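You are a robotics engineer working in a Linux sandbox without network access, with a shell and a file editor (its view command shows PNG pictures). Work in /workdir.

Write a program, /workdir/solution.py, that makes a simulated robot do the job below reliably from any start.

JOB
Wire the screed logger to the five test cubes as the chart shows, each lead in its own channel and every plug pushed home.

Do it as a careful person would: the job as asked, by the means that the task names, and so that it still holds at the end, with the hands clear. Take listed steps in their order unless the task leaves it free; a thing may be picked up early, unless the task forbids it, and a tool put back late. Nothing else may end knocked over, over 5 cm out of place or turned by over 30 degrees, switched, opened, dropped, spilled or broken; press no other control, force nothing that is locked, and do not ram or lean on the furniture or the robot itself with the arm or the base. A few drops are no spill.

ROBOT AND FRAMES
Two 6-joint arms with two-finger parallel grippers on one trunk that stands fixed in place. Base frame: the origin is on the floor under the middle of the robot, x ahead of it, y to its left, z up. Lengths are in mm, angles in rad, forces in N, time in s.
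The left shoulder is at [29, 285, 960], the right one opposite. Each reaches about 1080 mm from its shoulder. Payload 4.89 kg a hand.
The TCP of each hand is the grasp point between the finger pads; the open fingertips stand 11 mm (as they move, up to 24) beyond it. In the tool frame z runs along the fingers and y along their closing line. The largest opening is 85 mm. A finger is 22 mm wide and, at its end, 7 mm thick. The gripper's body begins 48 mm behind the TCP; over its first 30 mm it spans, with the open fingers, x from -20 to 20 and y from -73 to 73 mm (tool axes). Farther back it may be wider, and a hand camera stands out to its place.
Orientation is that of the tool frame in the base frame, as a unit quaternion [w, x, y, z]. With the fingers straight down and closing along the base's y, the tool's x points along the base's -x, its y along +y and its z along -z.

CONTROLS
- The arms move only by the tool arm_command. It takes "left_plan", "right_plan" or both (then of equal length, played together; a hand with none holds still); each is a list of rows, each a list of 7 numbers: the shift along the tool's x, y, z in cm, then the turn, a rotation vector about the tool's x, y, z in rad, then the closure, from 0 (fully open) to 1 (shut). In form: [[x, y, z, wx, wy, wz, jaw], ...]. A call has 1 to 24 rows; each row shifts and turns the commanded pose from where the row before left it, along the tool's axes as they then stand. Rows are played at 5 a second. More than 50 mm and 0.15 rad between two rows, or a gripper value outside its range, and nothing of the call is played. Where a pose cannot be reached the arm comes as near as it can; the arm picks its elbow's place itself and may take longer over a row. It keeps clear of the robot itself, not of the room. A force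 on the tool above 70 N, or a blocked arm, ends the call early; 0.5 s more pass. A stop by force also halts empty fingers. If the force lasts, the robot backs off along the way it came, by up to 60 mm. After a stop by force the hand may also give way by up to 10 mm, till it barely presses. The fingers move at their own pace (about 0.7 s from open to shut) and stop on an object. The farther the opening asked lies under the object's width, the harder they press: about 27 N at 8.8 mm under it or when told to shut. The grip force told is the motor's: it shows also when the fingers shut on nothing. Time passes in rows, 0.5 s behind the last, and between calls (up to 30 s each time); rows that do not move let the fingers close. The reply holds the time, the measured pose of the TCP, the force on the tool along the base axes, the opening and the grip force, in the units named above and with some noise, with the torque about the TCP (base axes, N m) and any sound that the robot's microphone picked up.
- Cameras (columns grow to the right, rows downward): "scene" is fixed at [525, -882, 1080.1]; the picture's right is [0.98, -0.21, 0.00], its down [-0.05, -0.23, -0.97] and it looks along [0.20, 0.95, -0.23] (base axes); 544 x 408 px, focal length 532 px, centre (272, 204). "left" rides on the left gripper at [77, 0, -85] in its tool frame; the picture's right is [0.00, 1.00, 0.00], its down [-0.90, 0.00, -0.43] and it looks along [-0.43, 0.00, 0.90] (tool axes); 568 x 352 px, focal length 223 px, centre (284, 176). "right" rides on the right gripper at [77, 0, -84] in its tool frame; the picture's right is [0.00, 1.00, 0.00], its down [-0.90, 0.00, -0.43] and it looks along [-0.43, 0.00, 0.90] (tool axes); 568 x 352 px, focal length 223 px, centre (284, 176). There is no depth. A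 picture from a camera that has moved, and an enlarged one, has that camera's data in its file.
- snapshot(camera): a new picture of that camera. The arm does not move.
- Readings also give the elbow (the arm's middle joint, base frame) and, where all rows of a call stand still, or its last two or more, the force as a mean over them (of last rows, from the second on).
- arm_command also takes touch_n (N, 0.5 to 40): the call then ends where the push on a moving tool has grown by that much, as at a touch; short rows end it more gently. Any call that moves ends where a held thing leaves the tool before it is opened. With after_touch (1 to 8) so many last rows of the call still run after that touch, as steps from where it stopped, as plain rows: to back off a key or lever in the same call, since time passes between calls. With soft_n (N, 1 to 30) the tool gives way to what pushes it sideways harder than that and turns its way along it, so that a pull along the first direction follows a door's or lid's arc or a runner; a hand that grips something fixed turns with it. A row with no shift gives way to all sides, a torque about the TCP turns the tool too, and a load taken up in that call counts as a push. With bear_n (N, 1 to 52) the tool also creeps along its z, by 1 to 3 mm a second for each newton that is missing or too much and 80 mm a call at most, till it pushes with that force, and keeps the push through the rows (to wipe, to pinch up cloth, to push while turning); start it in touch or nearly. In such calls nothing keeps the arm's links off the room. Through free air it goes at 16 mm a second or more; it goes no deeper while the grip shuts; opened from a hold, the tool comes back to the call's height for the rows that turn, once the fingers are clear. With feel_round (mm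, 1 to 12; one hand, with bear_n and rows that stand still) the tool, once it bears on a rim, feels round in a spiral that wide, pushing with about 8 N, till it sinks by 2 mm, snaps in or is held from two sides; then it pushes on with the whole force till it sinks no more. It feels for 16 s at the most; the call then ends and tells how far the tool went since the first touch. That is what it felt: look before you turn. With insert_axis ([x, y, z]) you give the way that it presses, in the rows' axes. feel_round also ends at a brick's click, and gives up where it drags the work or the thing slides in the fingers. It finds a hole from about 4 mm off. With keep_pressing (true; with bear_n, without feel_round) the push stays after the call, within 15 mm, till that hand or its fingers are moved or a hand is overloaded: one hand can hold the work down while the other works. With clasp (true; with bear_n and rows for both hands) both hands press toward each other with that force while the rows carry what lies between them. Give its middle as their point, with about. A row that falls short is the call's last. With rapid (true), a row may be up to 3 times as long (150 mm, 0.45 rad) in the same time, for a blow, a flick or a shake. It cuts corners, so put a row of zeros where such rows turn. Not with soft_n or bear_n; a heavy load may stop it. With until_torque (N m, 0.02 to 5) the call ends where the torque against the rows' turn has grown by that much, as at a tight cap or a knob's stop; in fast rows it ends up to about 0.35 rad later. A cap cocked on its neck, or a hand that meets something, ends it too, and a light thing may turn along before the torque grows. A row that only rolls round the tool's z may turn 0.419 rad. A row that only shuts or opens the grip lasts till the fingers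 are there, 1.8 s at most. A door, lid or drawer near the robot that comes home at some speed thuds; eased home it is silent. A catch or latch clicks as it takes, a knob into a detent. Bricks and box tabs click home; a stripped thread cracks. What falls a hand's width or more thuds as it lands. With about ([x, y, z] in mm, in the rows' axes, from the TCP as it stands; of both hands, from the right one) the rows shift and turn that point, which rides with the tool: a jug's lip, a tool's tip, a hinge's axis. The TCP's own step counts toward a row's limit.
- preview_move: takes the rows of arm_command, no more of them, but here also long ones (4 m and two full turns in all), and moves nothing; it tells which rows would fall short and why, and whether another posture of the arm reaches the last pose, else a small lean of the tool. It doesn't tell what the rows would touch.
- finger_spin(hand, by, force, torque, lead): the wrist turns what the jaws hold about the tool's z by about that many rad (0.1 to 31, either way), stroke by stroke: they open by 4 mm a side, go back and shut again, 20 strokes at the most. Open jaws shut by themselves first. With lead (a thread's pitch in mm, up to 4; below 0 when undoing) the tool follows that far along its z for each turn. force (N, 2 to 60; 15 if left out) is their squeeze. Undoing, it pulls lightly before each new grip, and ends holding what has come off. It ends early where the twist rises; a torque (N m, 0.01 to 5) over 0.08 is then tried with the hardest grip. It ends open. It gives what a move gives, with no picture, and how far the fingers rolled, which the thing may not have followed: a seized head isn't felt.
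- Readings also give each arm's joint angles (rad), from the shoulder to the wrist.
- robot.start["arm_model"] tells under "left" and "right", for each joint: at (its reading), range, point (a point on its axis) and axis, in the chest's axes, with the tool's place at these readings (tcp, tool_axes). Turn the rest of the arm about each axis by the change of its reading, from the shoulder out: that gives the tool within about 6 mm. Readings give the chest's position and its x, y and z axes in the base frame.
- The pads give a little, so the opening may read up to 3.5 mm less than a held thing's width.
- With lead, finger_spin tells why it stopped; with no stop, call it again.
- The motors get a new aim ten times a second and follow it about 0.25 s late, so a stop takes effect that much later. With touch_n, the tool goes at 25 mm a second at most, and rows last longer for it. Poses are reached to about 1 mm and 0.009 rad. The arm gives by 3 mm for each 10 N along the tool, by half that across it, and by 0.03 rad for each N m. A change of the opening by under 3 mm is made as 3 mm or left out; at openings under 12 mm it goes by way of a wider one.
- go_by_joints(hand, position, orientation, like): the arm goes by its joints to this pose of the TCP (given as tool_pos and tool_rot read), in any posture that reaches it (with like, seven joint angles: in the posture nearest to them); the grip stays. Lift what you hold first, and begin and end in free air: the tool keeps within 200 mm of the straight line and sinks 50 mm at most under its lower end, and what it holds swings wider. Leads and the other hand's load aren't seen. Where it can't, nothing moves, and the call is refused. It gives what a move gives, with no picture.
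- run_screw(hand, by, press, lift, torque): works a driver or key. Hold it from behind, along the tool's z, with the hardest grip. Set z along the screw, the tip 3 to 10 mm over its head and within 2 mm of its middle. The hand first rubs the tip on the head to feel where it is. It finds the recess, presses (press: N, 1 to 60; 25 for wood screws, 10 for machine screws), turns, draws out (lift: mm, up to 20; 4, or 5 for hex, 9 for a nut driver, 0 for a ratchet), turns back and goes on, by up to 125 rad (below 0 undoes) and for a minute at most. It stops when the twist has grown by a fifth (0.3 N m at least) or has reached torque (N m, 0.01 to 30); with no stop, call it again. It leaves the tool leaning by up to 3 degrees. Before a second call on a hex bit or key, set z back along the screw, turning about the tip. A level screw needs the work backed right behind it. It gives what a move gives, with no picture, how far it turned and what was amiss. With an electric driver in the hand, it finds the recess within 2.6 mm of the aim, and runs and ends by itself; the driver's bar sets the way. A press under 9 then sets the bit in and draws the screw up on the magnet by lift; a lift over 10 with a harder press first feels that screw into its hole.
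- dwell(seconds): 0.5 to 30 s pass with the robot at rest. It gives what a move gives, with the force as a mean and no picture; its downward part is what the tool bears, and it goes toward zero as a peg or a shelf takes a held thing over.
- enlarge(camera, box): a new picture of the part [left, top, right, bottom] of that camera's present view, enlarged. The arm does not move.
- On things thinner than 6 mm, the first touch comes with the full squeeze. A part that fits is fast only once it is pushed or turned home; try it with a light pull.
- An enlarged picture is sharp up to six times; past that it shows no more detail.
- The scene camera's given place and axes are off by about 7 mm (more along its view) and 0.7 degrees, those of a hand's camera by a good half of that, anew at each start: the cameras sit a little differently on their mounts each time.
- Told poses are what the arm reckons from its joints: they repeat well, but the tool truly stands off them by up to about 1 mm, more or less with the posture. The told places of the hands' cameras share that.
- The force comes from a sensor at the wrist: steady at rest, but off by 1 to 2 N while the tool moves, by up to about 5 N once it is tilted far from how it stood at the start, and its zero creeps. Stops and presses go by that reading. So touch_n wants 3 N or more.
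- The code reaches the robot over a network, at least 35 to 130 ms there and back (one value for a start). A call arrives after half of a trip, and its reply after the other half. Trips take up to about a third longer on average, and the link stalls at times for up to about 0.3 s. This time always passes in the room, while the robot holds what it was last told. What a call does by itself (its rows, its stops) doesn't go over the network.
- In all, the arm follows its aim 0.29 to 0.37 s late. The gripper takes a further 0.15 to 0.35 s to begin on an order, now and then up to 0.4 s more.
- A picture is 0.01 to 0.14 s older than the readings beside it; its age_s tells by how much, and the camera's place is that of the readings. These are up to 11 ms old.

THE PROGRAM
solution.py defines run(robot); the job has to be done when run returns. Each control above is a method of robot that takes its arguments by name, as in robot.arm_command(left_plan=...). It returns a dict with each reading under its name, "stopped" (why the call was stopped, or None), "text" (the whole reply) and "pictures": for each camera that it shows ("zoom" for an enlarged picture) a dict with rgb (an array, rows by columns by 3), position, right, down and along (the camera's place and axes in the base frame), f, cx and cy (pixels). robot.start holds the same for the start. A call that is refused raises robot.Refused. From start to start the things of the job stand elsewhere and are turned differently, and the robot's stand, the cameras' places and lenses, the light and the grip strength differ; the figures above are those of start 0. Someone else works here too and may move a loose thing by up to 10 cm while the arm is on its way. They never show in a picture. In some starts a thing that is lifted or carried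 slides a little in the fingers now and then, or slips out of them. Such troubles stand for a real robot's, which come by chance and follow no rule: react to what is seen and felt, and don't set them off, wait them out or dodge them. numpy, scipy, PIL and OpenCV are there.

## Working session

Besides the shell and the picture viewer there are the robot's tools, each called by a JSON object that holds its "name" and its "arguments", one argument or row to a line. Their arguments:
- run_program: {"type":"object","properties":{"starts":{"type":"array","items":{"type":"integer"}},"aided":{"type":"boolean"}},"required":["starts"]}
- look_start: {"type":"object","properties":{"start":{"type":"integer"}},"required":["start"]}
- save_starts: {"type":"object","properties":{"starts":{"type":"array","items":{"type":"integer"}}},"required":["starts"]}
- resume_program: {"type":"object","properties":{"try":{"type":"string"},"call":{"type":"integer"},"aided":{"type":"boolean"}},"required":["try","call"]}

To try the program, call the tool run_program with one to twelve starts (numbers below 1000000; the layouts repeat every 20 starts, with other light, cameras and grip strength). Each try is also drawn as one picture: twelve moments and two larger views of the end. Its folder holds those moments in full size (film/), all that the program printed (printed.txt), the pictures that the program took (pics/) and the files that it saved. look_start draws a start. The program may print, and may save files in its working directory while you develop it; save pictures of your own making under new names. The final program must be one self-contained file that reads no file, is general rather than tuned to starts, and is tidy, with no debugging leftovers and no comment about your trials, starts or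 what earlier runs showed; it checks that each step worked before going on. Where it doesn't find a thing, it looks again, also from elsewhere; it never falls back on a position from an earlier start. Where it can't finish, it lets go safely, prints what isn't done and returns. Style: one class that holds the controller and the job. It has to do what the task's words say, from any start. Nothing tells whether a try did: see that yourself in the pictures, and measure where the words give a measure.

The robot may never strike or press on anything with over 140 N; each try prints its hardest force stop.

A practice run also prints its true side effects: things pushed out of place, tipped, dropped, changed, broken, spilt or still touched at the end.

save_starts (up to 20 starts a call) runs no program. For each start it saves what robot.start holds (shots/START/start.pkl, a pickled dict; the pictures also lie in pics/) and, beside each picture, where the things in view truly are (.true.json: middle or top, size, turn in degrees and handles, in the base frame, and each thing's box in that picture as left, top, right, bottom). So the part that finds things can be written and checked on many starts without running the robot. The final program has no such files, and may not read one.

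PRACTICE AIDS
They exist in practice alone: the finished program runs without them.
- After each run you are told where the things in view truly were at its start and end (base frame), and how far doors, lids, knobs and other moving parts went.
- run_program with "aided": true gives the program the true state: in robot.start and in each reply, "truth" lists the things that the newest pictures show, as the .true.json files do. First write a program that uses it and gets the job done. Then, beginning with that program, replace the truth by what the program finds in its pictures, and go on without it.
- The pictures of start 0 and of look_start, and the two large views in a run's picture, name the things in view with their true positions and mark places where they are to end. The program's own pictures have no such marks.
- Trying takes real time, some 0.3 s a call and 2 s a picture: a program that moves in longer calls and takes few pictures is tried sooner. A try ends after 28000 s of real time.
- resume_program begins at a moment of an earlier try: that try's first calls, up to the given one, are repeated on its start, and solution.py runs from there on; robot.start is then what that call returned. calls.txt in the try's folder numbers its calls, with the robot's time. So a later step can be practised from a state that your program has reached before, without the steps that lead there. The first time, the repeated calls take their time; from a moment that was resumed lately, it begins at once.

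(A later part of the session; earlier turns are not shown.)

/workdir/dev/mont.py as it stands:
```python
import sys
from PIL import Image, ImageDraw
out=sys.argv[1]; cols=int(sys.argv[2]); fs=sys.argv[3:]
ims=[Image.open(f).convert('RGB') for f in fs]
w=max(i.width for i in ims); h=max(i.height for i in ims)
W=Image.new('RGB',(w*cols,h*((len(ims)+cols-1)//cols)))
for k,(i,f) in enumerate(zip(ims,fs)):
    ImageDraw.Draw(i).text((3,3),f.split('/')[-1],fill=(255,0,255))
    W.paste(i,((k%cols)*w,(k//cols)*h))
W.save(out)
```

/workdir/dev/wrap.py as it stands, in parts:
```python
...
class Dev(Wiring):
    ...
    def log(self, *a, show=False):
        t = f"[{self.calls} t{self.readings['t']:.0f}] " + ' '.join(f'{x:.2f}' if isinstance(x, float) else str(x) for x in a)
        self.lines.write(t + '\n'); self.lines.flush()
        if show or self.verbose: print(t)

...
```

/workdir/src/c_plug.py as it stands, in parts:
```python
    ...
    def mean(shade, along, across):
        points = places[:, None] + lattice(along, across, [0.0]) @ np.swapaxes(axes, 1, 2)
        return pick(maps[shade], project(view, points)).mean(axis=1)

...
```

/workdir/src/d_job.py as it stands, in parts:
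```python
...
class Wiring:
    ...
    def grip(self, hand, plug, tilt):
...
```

View /workdir/tmp/v.png

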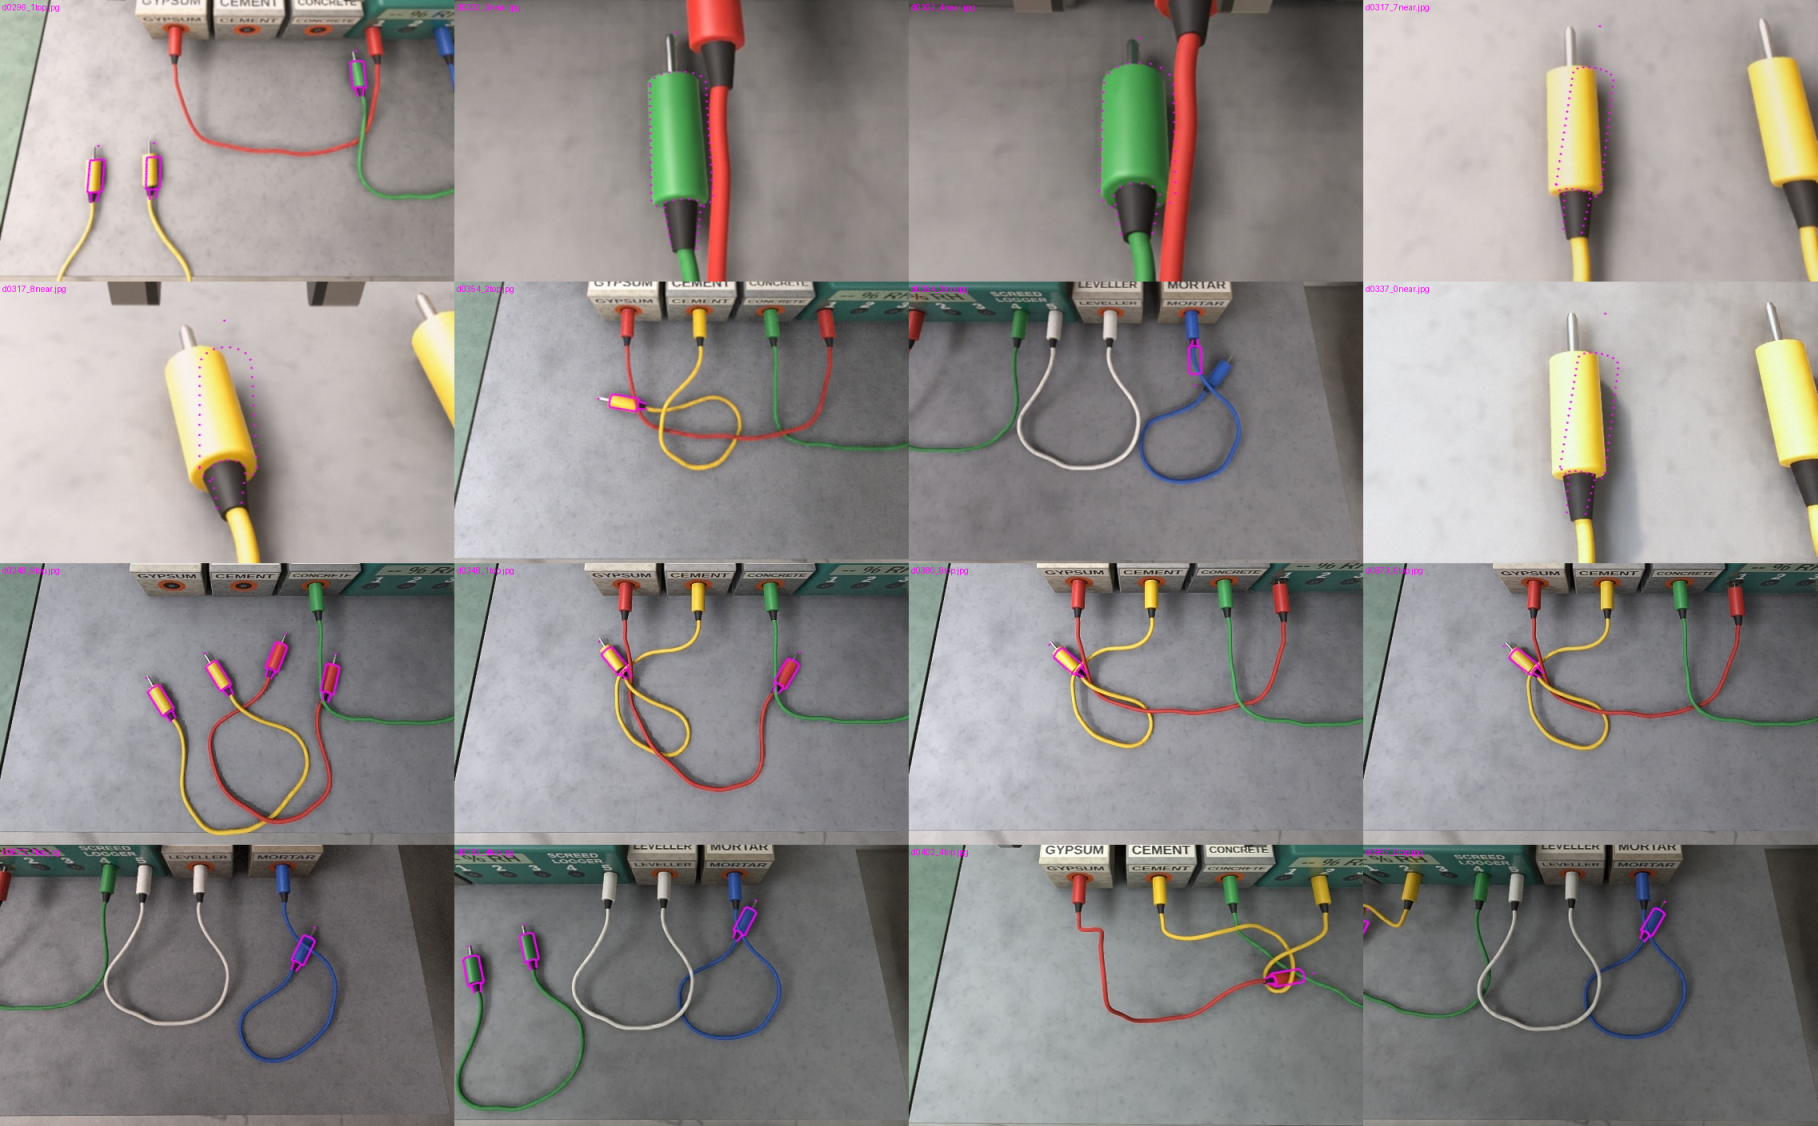

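```bash
cd /workdir/runs; awk '/^\[349 /,/^\[398 /' 010_start5/log.txt | grep -v 'look\|socket ' | cut -c1-150 | sed -n '10,45p' | grep -v 'n=1[0-9] {}'; python - <<'E'
import re,glob,numpy as np
for f in sorted(glob.glob('010_start*/log.txt')):
    L=open(f).read().splitlines(); out=[]; F=[]; miss=0; grip=set()
    for i,l in enumerate(L):
        if 'grip miss' in l: grip.add(round(float(l.split()[-1])))
        if "'touch_n': 10" in l:
            if 'stopped' in l: miss+=1; continue
            g=lambda l:np.array(eval(re.search(r'F (\[.*?\])',l)[1]))
            F.append(g(l)-g(L[i-1])); out.append(f"{-g(L[i+1])[0]:.0f}{'s' if 'snap' in L[i+1] else ''}")
    F=np.array(F); print(f[4:11],'grip',max(grip),'stops',miss,'F',F.mean(0).round(1),F.std(0).round(1),' '.join(out))
E
```

```text
   359 t599.8 left n=2 {} pos [741.2, 185.7, 769.1] F [2.7, 1.0, 1.1] op 14.0  
[359 t600] grip miss(tool) [-2.1  1.1 -0.7] op 14.00 force 33.10
   360 t607.0 left n=19 {'touch_n': 7} pos [792.1, 135.4, 789.1] F [0.4, 0.4, 0.5] op 14.0  
[361 t607] held [-5.8 -0.3 20.5] d [-5.6 -0.3 -0.9] ang [-0.6  1.2] 1.00 met 0.91 1 true-est [ 4.4 -1.  -3.5 -1.  92. ]
   362 t608.1 left n=2 {'touch_n': 4} pos [794.5, 135.7, 787.8] F [0.6, 0.6, 0.0] op 14.0  
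   363 t609.2 left n=18 {'touch_n': 3} pos [794.7, 135.7, 788.0] F [-0.1, 0.1, 0.3] op 14.0 stopped in row 3 (left hand): the force on the tool change
[364 t609] held [-6.  -0.  20.3] d [-0.1  0.3 -0.3] ang [-0.2  0.2] 1.00 met 0.91 1 true-est [ 4.  -0.8 -3.5  0.  91. ]
[364 t609] hole by [-0.   0.4  7.7] vs survey [-5.   0.5  2.5] score 0.94
   365 t610.6 left n=3 {} pos [791.9, 135.6, 787.6] F [1.0, 0.6, 0.2] op 14.0  
   366 t611.8 left n=3 {} pos [793.0, 136.3, 795.5] F [0.6, 1.6, 0.5] op 14.0  
   367 t614.7 left n=11 {'touch_n': 10} pos [798.9, 136.3, 795.4] F [-4.2, 2.6, 0.9] op 14.0  
   368 t617.1 left n=9 {'touch_n': 26} pos [804.1, 136.5, 794.1] F [-21.5, 2.4, 1.5] op 14.0  
   369 t619.4 left n=8 {'touch_n': 26} pos [811.3, 136.1, 794.7] F [-25.5, 3.8, 0.9] op 14.0  
   370 t621.2 left n=2 {} pos [811.4, 136.2, 794.3] F [0.8, 0.1, -0.3] op 22.8  
   371 t622.7 left n=4 {} pos [809.3, 135.6, 840.5] F [-0.2, 0.4, 0.1] op 22.8  
[371 t623] inserted red NO SNAP
get_clear
   373 t628.2 left n=8 {} pos [779.4, 292.6, 979.1] F [0.5, -0.4, -0.1] op 22.8  
   374 t630.3 left n=2 {} pos [779.3, 292.5, 979.5] F [-0.2, -0.5, -0.7] op 85.2  
   376 t632.6 left n=8 {} pos [560.2, 420.1, 1018.5] F [0.5, 0.5, -1.0] op 85.2  
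   378 t636.5 right n=2 {} pos [780.6, -106.9, 982.7] F [-0.7, 0.0, 0.0] op 85.2  
[380 t639] state hhhhhpeehh y0.87/0.19/51 b0.88/0.01/-33
[381 t639] hand left 0.24 red [782.9 135.5 774.8] 0.00 -> [838.9 135.5 774.8]
   383 t646.0 left n=11 {'touch_n': 4} pos [776.5, 135.4, 794.0] F [0.1, 0.9, 0.4] op 21.2  
   384 t647.5 left n=2 {} pos [776.4, 135.5, 794.1] F [0.1, 1.0, 0.0] op 8.8  
   385 t651.3 left n=16 {'touch_n': 28} pos [788.1, 135.8, 792.9] F [-2.4, 1.1, 1.8] op 8.8 stopped in row 16 (left hand): the force on the tool chang
   386 t652.5 left n=3 {} pos [785.9, 135.7, 792.5] F [0.2, 0.9, -0.3] op 8.8  
   387 t654.0 left n=2 {} pos [785.9, 135.7, 792.5] F [0.7, 0.5, -0.5] op 22.8  
   388 t655.6 left n=5 {} pos [776.1, 135.5, 836.5] F [-0.2, 0.7, -0.2] op 22.8  
get_clear
   390 t660.9 left n=8 {} pos [779.6, 292.2, 980.1] F [0.2, -0.4, -0.6] op 22.8  
start1/ grip 39 stops 0 F [-4.6 -0.4  2.2] [0.6 0.8 1.2] 16 7s 5s 17 21 7s 6s 8s 7s
start2/ grip 26 stops 0 F [-3.8 -0.1  1.4] [0.7 0.8 0.8] 16 7s 7s 7s 7s 6s 7s 7s 8s 8s
start3/ grip 31 stops 0 F [-4.8 -0.3  2.4] [0.8 0.8 1.1] 7s 12 8s 8s 7s 7s 8s
start4/ grip 30 stops 1 F [-4.9 -0.3  2.2] [0.5 0.6 0.7] 7s 7s 7s 10s 8s 7s 9s 7s 10s 9s
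start5/ grip 34 stops 1 F [-4.7  0.1  1.9] [0.4 1.  1.2] 7s 7s 15 7s 19 6s 15 22
start6/ grip 32 stops 0 F [-4.8  0.5  2.5] [0.5 0.9 0.7] 8s 9s 15 8s 8s 8s 8s 10 8s 18
start8/ grip 28 stops 0 F [-4.   0.2  1.7] [0.4 1.2 0.7] 17 7s 7s 17 6s 17 7s 8s
start9/ grip 38 stops 0 F [-4.8  0.4  1.8] [0.6 1.  1.3] 7s 7s 7s 7s 8s 9s 8s 7s 28
```

```bash
cd /workdir/runs; awk '/^\[398 /,0' 010_start5/log.txt | grep "touch_n': 28" | cut -c1-100 | head -5; grep -h "touch_n': 26" 010_start[3568]/log.txt | grep -v snap -A1 | cut -c1-120 | head -30; cd 010_start5; python ../../dev/mont.py /workdir/tmp/v.png 3 d0354*near.jpg d0361*held.jpg d0364*held.jpg d0380*top.jpg
```

```text
   402 t684.3 left n=16 {'touch_n': 28} pos [788.1, 136.1, 793.6] F [-27.0, 0.7, 1.4] op 9.2  
   419 t717.9 left n=16 {'touch_n': 28} pos [787.6, 136.2, 792.6] F [-2.3, 1.6, 1.8] op 8.8 stopped 
   436 t752.5 left n=16 {'touch_n': 28} pos [787.0, 135.6, 793.2] F [-2.4, 1.3, 2.6] op 8.0 stopped 
   453 t787.0 left n=16 {'touch_n': 28} pos [787.2, 135.5, 793.7] F [-2.6, 1.5, 2.4] op 9.2 stopped 
   470 t819.7 left n=16 {'touch_n': 28} pos [787.3, 136.8, 793.7] F [-3.4, 1.5, 2.3] op 10.0 stopped
   129 t198.0 right n=9 {'touch_n': 26} pos [864.4, -116.6, 794.2] F [-11.6, -1.9, 3.0] op 13.9  
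   130 t199.7 right n=5 {'touch_n': 26} pos [866.8, -116.5, 794.2] F [-20.8, -0.8, 5.3] op 13.9  heard: snap
--
   174 t272.1 left n=9 {'touch_n': 26} pos [813.6, 196.4, 794.6] F [-14.7, 0.2, 3.3] op 14.0  
   175 t273.9 left n=6 {'touch_n': 26} pos [817.9, 196.3, 794.8] F [-21.3, 1.2, 4.4] op 14.0  heard: snap
--
   236 t385.5 right n=9 {'touch_n': 26} pos [813.8, -165.4, 793.6] F [-18.8, -1.9, 3.3] op 14.0  
   237 t387.5 right n=7 {'touch_n': 26} pos [819.5, -165.5, 793.3] F [-22.4, -3.1, 1.7] op 14.0  heard: snap
--
   317 t531.1 left n=9 {'touch_n': 26} pos [812.8, 352.6, 793.9] F [-14.7, 0.9, 2.3] op 14.0  
   318 t533.0 left n=6 {'touch_n': 26} pos [817.6, 352.7, 793.6] F [-22.7, 1.6, 4.3] op 14.0  heard: snap
   368 t617.1 left n=9 {'touch_n': 26} pos [804.1, 136.5, 794.1] F [-21.5, 2.4, 1.5] op 14.0  
   369 t619.4 left n=8 {'touch_n': 26} pos [811.3, 136.1, 794.7] F [-25.5, 3.8, 0.9] op 14.0  
   104 t157.1 right n=9 {'touch_n': 26} pos [814.4, -216.8, 793.4] F [-7.7, 0.1, 2.7] op 14.1  heard: snap
--
   166 t271.0 right n=8 {'touch_n': 26} pos [811.6, -64.6, 794.4] F [-15.4, -0.6, 3.1] op 13.4  
   167 t272.9 right n=6 {'touch_n': 26} pos [815.6, -64.7, 794.3] F [-25.9, -2.5, 6.8] op 13.4  heard: snap
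--
   323 t569.8 right n=9 {'touch_n': 26} pos [813.3, -140.8, 793.8] F [-10.4, -1.2, 0.8] op 14.1  
   324 t571.5 right n=5 {'touch_n': 26} pos [815.4, -140.7, 793.7] F [-23.6, -1.9, 3.1] op 14.1  heard: snap
--
   388 t699.4 right n=9 {'touch_n': 26} pos [811.5, -101.6, 796.3] F [-18.5, -0.2, 1.0] op 14.1  
   389 t701.5 right n=7 {'touch_n': 26} pos [816.8, -102.5, 797.0] F [-27.6, -0.8, 1.8] op 14.1  heard: snap
   98 t142.1 right n=8 {'touch_n': 26} pos [863.0, -166.6, 794.1] F [-16.6, -1.6, 4.6] op 14.0  
   99 t144.2 right n=7 {'touch_n': 26} pos [869.3, -166.4, 793.6] F [-18.5, -2.2, 3.4] op 14.0  heard: snap
--
   193 t319.5 right n=9 {'touch_n': 26} pos [864.3, -90.3, 794.1] F [-16.6, -1.5, 4.0] op 14.0  
   194 t321.4 right n=6 {'touch_n': 26} pos [870.4, -90.4, 793.8] F [-21.7, -1.1, 4.2] op 14.0  heard: snap
--
   256 t437.5 right n=8 {'touch_n': 26} pos [864.1, -128.5, 794.1] F [-16.9, -2.7, 4.2] op 14.0  
```

View /workdir/tmp/v.png

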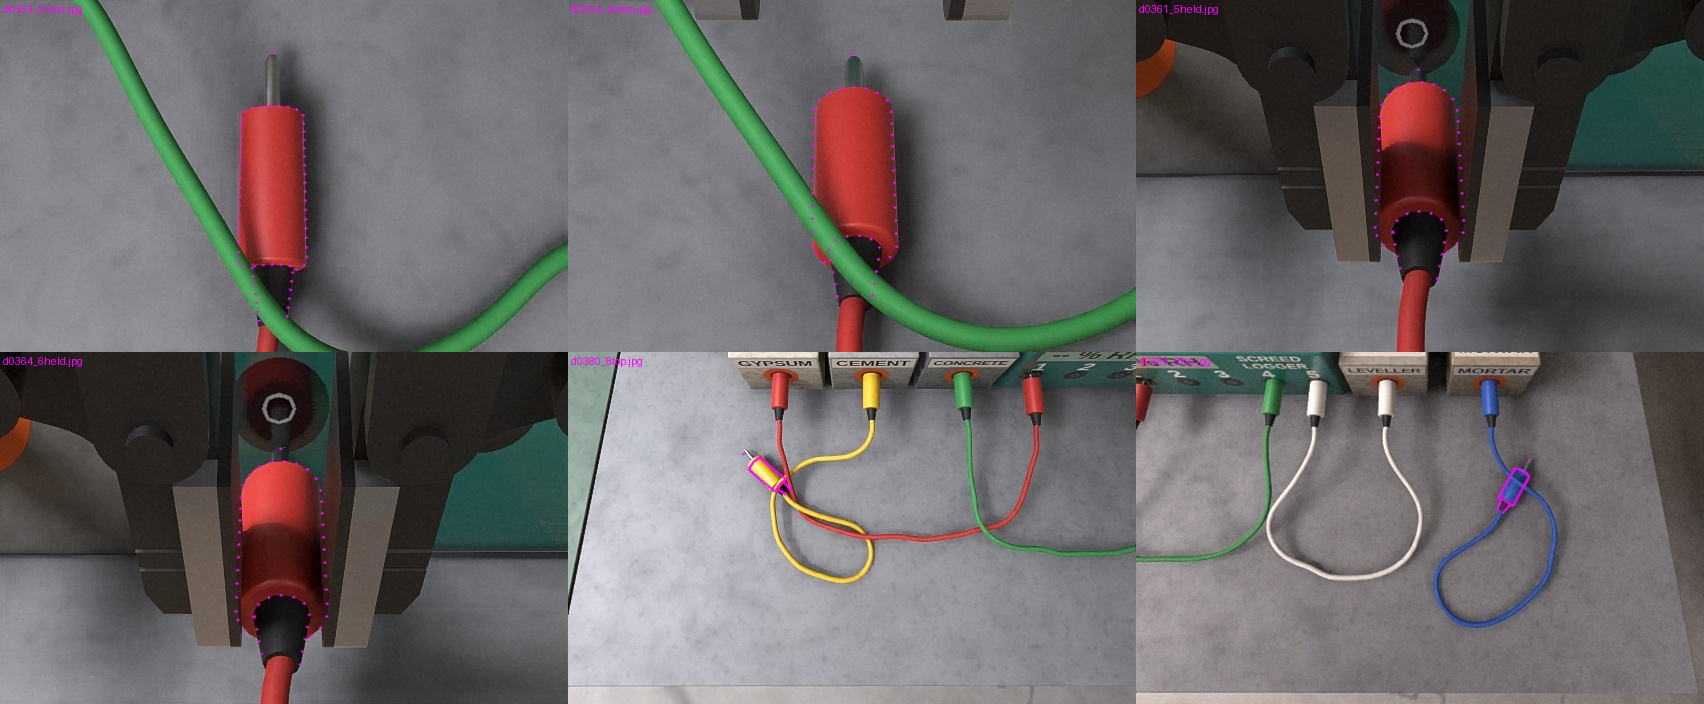

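```bash
cd /workdir && wc -l src/*.py dev/*.py && cat src/a_geo.py src/c_plug.py
```

```text
  152 src/a_geo.py
  208 src/b_sock.py
  164 src/c_plug.py
  511 src/d_job.py
   65 dev/base.py
   31 dev/kin.py
   23 dev/lib.py
   14 dev/m1.py
   10 dev/mont.py
   13 dev/show.py
   31 dev/t1.py
   34 dev/t2.py
   37 dev/t3.py
   16 dev/t4.py
   17 dev/t5.py
   13 dev/v1.py
   64 dev/vis.py
  154 dev/wrap.py
 1557 total
"""Wire the screed logger to the five test cubes as the chart shows.

The hand cameras are calibrated on the sockets, the chart is matched to the cube labels, and
then one plug after another is found, gripped from above, lined up by sight and pushed home.
Lengths are in mm and angles in rad; a plug's place is the middle of its barrel.
"""
import itertools
from types import SimpleNamespace

import cv2
import numpy as np
from scipy.optimize import least_squares, linear_sum_assignment
from scipy.spatial.transform import Rotation

UP = np.array([0.0, 0.0, 1.0])
SIDE = {"left": 1, "right": -1}
COLOURS = ("red", "yellow", "blue", "green", "white")

# The gripper.
WIDEST = 85.0
FINGER_REACH, FINGER_HALF_WIDTH, FINGER_THICKNESS = 24.0, 11.0, 7.0
CAMERA_PLACE = np.array([77.0, 0.0, -85.0])

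# A plug: its outline as (place along the axis, radius), with the pin at the positive end.
BARREL = ((-15.0, 6.0), (-14.0, 6.9), (14.4, 6.9), (15.0, 6.3))
BOOT = ((-25.0, 2.55), (-15.0, 4.15))
PLUG_RADIUS, BARREL_END, PIN_END = 7.0, 15.0, 29.0

# The sockets and what carries them.
SOCKET_HEIGHT, CHANNEL_PITCH = 35.0, 38.0
RIM_RADIUS, DISC_RADIUS, COLLAR_RADIUS = 2.6, 9.0, 15.0

# How the work is done. Heights are over the bench.
TRAVEL_HEIGHT, CARRY_HEIGHT = 135.0, 62.0
GRIP_OPENING, GRIP_TILTS = 21.0, (0.24, 0.36, 0.48)
FEEL_DROP = 5.5
MOST_ROUNDS = 40
# Tool poses for calibration: back from, outward of and up from the sockets; yaw, tilt and roll.
CALIBRATION_VIEWS = ((120, 0, 125, 0.0, 0.26, 0.0), (120, -60, 125, 0.6, 0.26, 0.0), (160, 100, 125, -0.6, 0.35, 0.0),
                     (180, 0, 105, 0.0, 0.78, 0.0), (120, 0, 175, 0.0, 0.35, 0.6), (120, 0, 175, 0.0, 0.35, -0.6),
                     (95, 0, 125, 0.0, 0.0, 0.0))


# ---------------------------------------------------------------- geometry

def unit(v):
    return v / np.linalg.norm(v, axis=-1, keepdims=True)


def wrap(angle):
    return (angle + np.pi) % (2 * np.pi) - np.pi


def span(low, high, step):
    return np.arange(low, high + step / 2, step)


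def frame(yaw, pitch=0.0):
    """Axes (ahead, left, up) of a thing that is turned by yaw and has its nose up by pitch."""
    yaw, pitch = np.broadcast_arrays(yaw, pitch)
    cy, sy, cp, sp = np.cos(yaw), np.sin(yaw), np.cos(pitch), np.sin(pitch)
    columns = (cy * cp, sy * cp, sp), (-sy, cy, 0 * cy), (-cy * sp, -sy * sp, cp)
    return np.stack([np.stack(column, -1) for column in columns], -1)


def heading(axis):
    """The yaw and pitch of a direction."""
    return np.arctan2(axis[1], axis[0]), np.arctan2(axis[2], np.hypot(axis[0], axis[1]))


def hand_axes(yaw, tilt, roll=0.0):
    """Tool axes with the fingers down, leaning ahead by tilt, and the camera behind them."""
    return frame(yaw, tilt) @ np.diag([-1.0, 1.0, -1.0]) @ frame(roll)


def face_grid(centre, yaw, across, up):
    """Points of an upright face, laid out as one who stands before it sees them."""
    return centre - across[None, :, None] * frame(yaw)[:, 1] + up[:, None, None] * UP


def lattice(*ranges):
    return np.stack(np.meshgrid(*ranges, indexing="ij"), -1).reshape(-1, len(ranges))


def mount(view, error):
    """Correct the told place and axes of a view by its camera's mounting error."""
    view.place = view.told_place + view.told_axes @ error[:3]
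    view.axes = view.told_axes @ Rotation.from_rotvec(error[3:]).as_matrix()


def project(view, points):
    local = (points - view.place) @ view.axes
    return view.centre + view.f * local[..., :2] / np.maximum(local[..., 2:], 1e-3)


def ray(view, pixels):
    flat = (np.asarray(pixels, float) - view.centre) / view.f
    return unit(np.concatenate([flat, np.ones_like(flat[..., :1])], -1) @ view.axes.T)


def at_height(view, pixels, z):
    direction = ray(view, pixels)
    return view.place + direction * (z - view.place[2]) / np.minimum(direction[..., 2:], -1e-3)


def in_picture(view, pixels, margin=1):
    size = np.array(view.rgb.shape[1::-1])
    return np.all((pixels >= margin) & (pixels <= size - 1 - margin), axis=-1)


def pick(image, pixels):
    """Values of an image between its pixels; zero outside it."""
    count = pixels.size // 2
    maps = np.resize(pixels.astype(np.float32), (count // 512 + 1, 512, 2))
    values = cv2.remap(image, maps, None, cv2.INTER_LINEAR)
    return values.reshape(-1, *image.shape[2:])[:count].reshape(pixels.shape[:-1] + image.shape[2:])


def pixel_size(view, point):
    return np.linalg.norm(point - view.place) / view.f


def cross_rays(sights, prior=None, spread=None):
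    """The point nearest to the rays from views through points, drawn toward a prior."""
    matrix, vector = np.zeros((3, 3)), np.zeros(3)
    for view, point in sights:
        direction = unit(point - view.place)
        weight = (np.eye(3) - np.outer(direction, direction)) / 0.15 ** 2
        matrix, vector = matrix + weight, vector + weight @ view.place
    if prior is not None:
        weight = np.diag(1 / np.square(spread))
        matrix, vector = matrix + weight, vector + weight @ prior
    return np.linalg.solve(matrix, vector)


def peak(values, index):
    """The place of a maximum between the samples."""
    if not 0 < index < len(values) - 1:
        return float(index)
    before, top, after = values[index - 1:index + 2]
    return index + 0.5 * (before - after) / min(before - 2 * top + after, -1e-9)


def local_maxima(image, size, floor):
    rows, columns = np.nonzero((image == cv2.dilate(image, np.ones((size, size)))) & (image > floor))
    return np.stack([columns, rows], 1)[np.argsort(-image[rows, columns])]


def blur(image, sigma):
    return cv2.GaussianBlur(image, (0, 0), sigma)


# ---------------------------------------------------------------- plugs

def shades(view, bench):
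    """Maps of a view, from 0 to 1: one for each lead's colour, "dark", and "any" for them all."""
    if view.shades is None:
        rgb = blur(balanced(view), 0.7)
        maps = {colour: tint(rgb, colour) for colour in COLOURS[:4]}
        size = int(np.clip(24 * view.f / max(view.place[2] - bench, 80), 9, 301)) | 1
        low, high = rgb.min(axis=-1), rgb.max(axis=-1)
        shrink = max(1, size // 15)
        ground = cv2.medianBlur(np.clip(low[::shrink, ::shrink], 0, 255).astype(np.uint8), 2 * size // shrink | 1)
        ground = cv2.resize(ground.astype(np.float32), low.shape[::-1]) + 5
        maps["white"] = np.clip((low / ground - 1.03) / 0.17, 0, 1) * np.clip((low / (high + 1) - 0.65) / 0.1, 0, 1)
        maps["dark"] = np.clip((0.8 - high / ground) / 0.25, 0, 1)
        maps["any"] = np.max([maps[colour] for colour in COLOURS] + [np.clip((0.5 - high / ground) / 0.1, 0, 1)], axis=0)
        view.shades = maps
    return view.shades


def plug_likeness(view, maps, colour, places, axes):
    """How much a view looks like a plug at each of many poses, up to about 1."""
    def mean(shade, along, across):
        points = places[:, None] + lattice(along, across, [0.0]) @ np.swapaxes(axes, 1, 2)
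        return pick(maps[shade], project(view, points)).mean(axis=1)

    barrel = np.minimum(*(mean(colour, [-10, -5, 0, 5, 10, 13], [across]) for across in (-3.5, 3.5)))
    flanks = mean(colour, [-12, -4, 4, 12], [-10, 10]) + mean(colour, [23], [-4.5, 4.5]) / 2
    boot = mean("dark", [-21, -18], [-1.2, 1.2]) - mean(colour, [-21, -18], [0])
    return 0.6 * barrel - 0.5 * flanks + 0.3 * boot + 0.1 * mean(colour, [-29, -32], [0])


def find_plugs(view, bench, colour, wanted):
    """Plugs of a colour that lie on the bench where wanted(place) holds, the likeliest first."""
    maps, height = shades(view, bench), bench + PLUG_RADIUS
    scale = view.f / (view.place[2] - height)
    found = []
    for pixel in local_maxima(blur(maps[colour], 3.5 * scale), int(12 * scale) | 1, 0.42)[:30]:
        place = at_height(view, pixel, height)
        if not wanted(place):
            continue
        yaw = 0.0
        for shifts, turns in ((span(-10, 10, 2.5), span(-180, 168, 12)), (span(-2, 2, 1), span(-12, 12, 3))):
            tries = lattice(shifts, shifts, [0.0], np.radians(turns)) + [*place, yaw]
            scores = plug_likeness(view, maps, colour, tries[:, :3], frame(tries[:, 3]))
            place, yaw = tries[scores.argmax(), :3], wrap(tries[scores.argmax(), 3])
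        if scores.max() > 0.5:
            found.append(SimpleNamespace(colour=colour, pose=np.r_[place, yaw, 0.0, 1.0], view=view,
                                         score=float(scores.max())))
    return distinct_plugs(found)


def distinct_plugs(plugs):
    """The plugs, the likeliest first, without those that share a barrel or a boot with a likelier one."""
    kept = []
    for plug in sorted(plugs, key=lambda plug: -plug.score):
        parts = [plug_points(other.pose, np.array([[0.0, 0, 0], [-20, 0, 0]])) for other in [plug] + kept]
        if all(np.all(np.linalg.norm(parts[0] - other, axis=1) > [12, 9]) for other in parts[1:]):
            kept.append(plug)
    return kept


def finger_clutter(view, bench, plug):
    """The share of the two patches beside a plug, where the fingers go, that other things cover."""
    maps = shades(view, bench)
    pixels = project(view, plug_points(plug.pose, lattice(span(-15, 9, 2), [-18, -15, -12, -9, 9, 12, 15, 18], [-3.0])))
    return float(np.mean(np.max([pick(maps[colour], pixels) for colour in COLOURS if colour != plug.colour], axis=0)))


def grip_pose(pose, tilt, back=0.0):
    """The tool's pose for gripping a plug, or one that is drawn back from it along the fingers."""
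    axes = hand_axes(pose[3], tilt + pose[4])
    depth = (PLUG_RADIUS - 0.7 - FINGER_HALF_WIDTH * np.sin(tilt)) / np.cos(tilt)
    return pose[:3] - 2.5 * frame(*pose[3:5])[:, 0] + (depth - FINGER_REACH - back) * axes[:, 2], axes


def plug_outline(view, pose):
    """Points on the visible outlines of the barrel and the boot, in the plug's own axes, with
    their outward normals in the picture and a flag for those of the boot."""
    axes, angles = frame(*pose[3:5]), np.linspace(0, 2 * np.pi, 36, endpoint=False)
    parts = []
    for profile in (BARREL, BOOT):
        corners = np.concatenate([np.c_[np.full(36, along), radius * np.cos(angles), radius * np.sin(angles)]
                                  for along, radius in profile])
        pixels = project(view, pose[:3] + corners @ axes.T)
        hull = cv2.convexHull(pixels.astype(np.float32), returnPoints=False).ravel()
        edges = pixels[np.roll(hull, -1)] - pixels[hull]
        normals = unit(edges[:, ::-1] * [1, -1])
        normals *= np.sign(np.sum(normals * (pixels[hull] - pixels.mean(axis=0))))
        run = np.r_[0, np.cumsum(np.linalg.norm(edges, axis=1))]
        marks = np.arange(0, run[-1], 0.7 / pixel_size(view, pose[:3]))
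        edge = np.searchsorted(run, marks, side="right") - 1
        share = ((marks - run[edge]) / (run[edge + 1] - run[edge]))[:, None]
        points = corners[hull][edge] * (1 - share) + corners[np.roll(hull, -1)][edge] * share
        parts.append((points, normals[edge], pixels[hull], normals))
    from_behind = (view.place - pose[:3]) @ axes[:, 0] < BARREL[0][0]
    near, far = (1, 0) if from_behind else (0, 1)
    pixels = project(view, pose[:3] + parts[far][0] @ axes.T)
    outside = np.einsum("nmk,mk->nm", pixels[:, None] - parts[near][2], parts[near][3]).max(axis=1)
    shown = [np.ones(len(part[0]), bool) for part in parts]
    shown[far] = outside * pixel_size(view, pose[:3]) > 0.7
    shown[1] &= parts[1][0][:, 0] > BOOT[0][0] + 0.5
    points, normals = (np.concatenate([part[k][keep] for part, keep in zip(parts, shown)]) for k in (0, 1))
    return points, normals, np.arange(len(points)) >= shown[0].sum()


def plug_edges(view, colour, pose, reach, gripped):
    """Where the picture has the edges of a plug's outline, up to reach mm from the pose's.
    The sides of a gripped barrel are left out, as the pads mirror them."""
    points, normals, of_boot = plug_outline(view, pose)
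    size = pixel_size(view, pose[:3])
    pixels = project(view, plug_points(pose, points))
    keep = in_picture(view, pixels, 3)
    if gripped:
        keep &= (points[:, 0] < BARREL[1][0] + 0.2) | (points[:, 0] > BARREL[2][0] - 0.2)
    points, normals, of_boot, pixels = points[keep], normals[keep], of_boot[keep], pixels[keep]
    if view.smooth is None:
        view.smooth = blur(balanced(view), 0.8)
    steps = np.arange(-np.ceil(reach / size) - 2, np.ceil(reach / size) + 3)
    lines = pixels[:, None] + steps[:, None] * normals[:, None]
    rgb = np.mean([pick(view.smooth, lines + aside * normals[:, None, ::-1] * [1, -1])
                   for aside in (-1.5, 0, 1.5)], axis=0)
    inner, outer = rgb[:, :-2], rgb[:, 2:]
    level = np.maximum(inner, outer).max(axis=(1, 2))[:, None] + 30
    if colour == "white":
        fall = np.abs(inner - outer).max(axis=-1) * np.where(inner.min(axis=-1) > outer.min(axis=-1), 1, 0.4)
    else:
        hue = {"red": (1, -0.5, -0.5), "yellow": (0.5, 0.5, -1), "blue": (-0.7, -0.3, 1), "green": (-0.4, 1, -0.6)}
        fall = (inner - outer) @ hue[colour]
    strength = np.where(of_boot[:, None], outer.max(axis=-1) - inner.max(axis=-1), fall) / level
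    best = np.argmax(strength * np.exp(-0.5 * (steps[1:-1] * size / reach) ** 2), axis=1)
    offsets = np.array([np.clip(peak(row, k) - k, -1, 1) + steps[k + 1] for row, k in zip(strength, best)])
    clear = strength[np.arange(len(best)), best] > 0.025
    return points, normals, pixels + offsets.reshape(-1, 1) * normals, clear


def plug_points(pose, points):
    """Base-frame places of a plug's own points. A pose is x, y, z, yaw, pitch and a girth, which
    allows for the barrel's facets."""
    return pose[:3] + (points * [1, pose[5], pose[5]]) @ frame(*pose[3:5]).T


def fit_plug(views, colour, start, prior, spread, reaches=(2.5, 1.8, 1.2, 0.8, 0.5), gripped=False):
    """Fit a plug's pose to its edges in views. Gives the pose and the share of the outline met."""
    pose, nudges = np.array(start, float), np.diag([0.01, 0.01, 0.01, 1e-3, 1e-3, 1e-3])
    for reach in reaches:
        edges = [plug_edges(view, colour, pose, reach, gripped) for view in views]
        clear = np.concatenate([edge[3] for edge in edges])
        if clear.sum() < 20:
            return pose, 0.0

        def misses(trial):
            return np.concatenate([np.sum((project(view, plug_points(trial, points)) - pixels) * normals, axis=1)
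                                   * pixel_size(view, pose[:3])
                                   for view, (points, normals, pixels, _) in zip(views, edges)])

        for _ in range(3):
            miss = misses(pose)
            slopes = np.stack([(misses(pose + nudge) - miss) / nudge.sum() for nudge in nudges], axis=1)
            weights = clear / (1 + (miss / (0.3 * reach)) ** 2) / 0.3 ** 2
            pose = pose - np.linalg.solve(slopes.T @ (slopes * weights[:, None]) + np.diag(1 / np.square(spread)),
                                          slopes.T @ (weights * miss) + (pose - prior) / np.square(spread))
    return pose, float(np.mean(clear & (np.abs(misses(pose)) < 0.25)))
```

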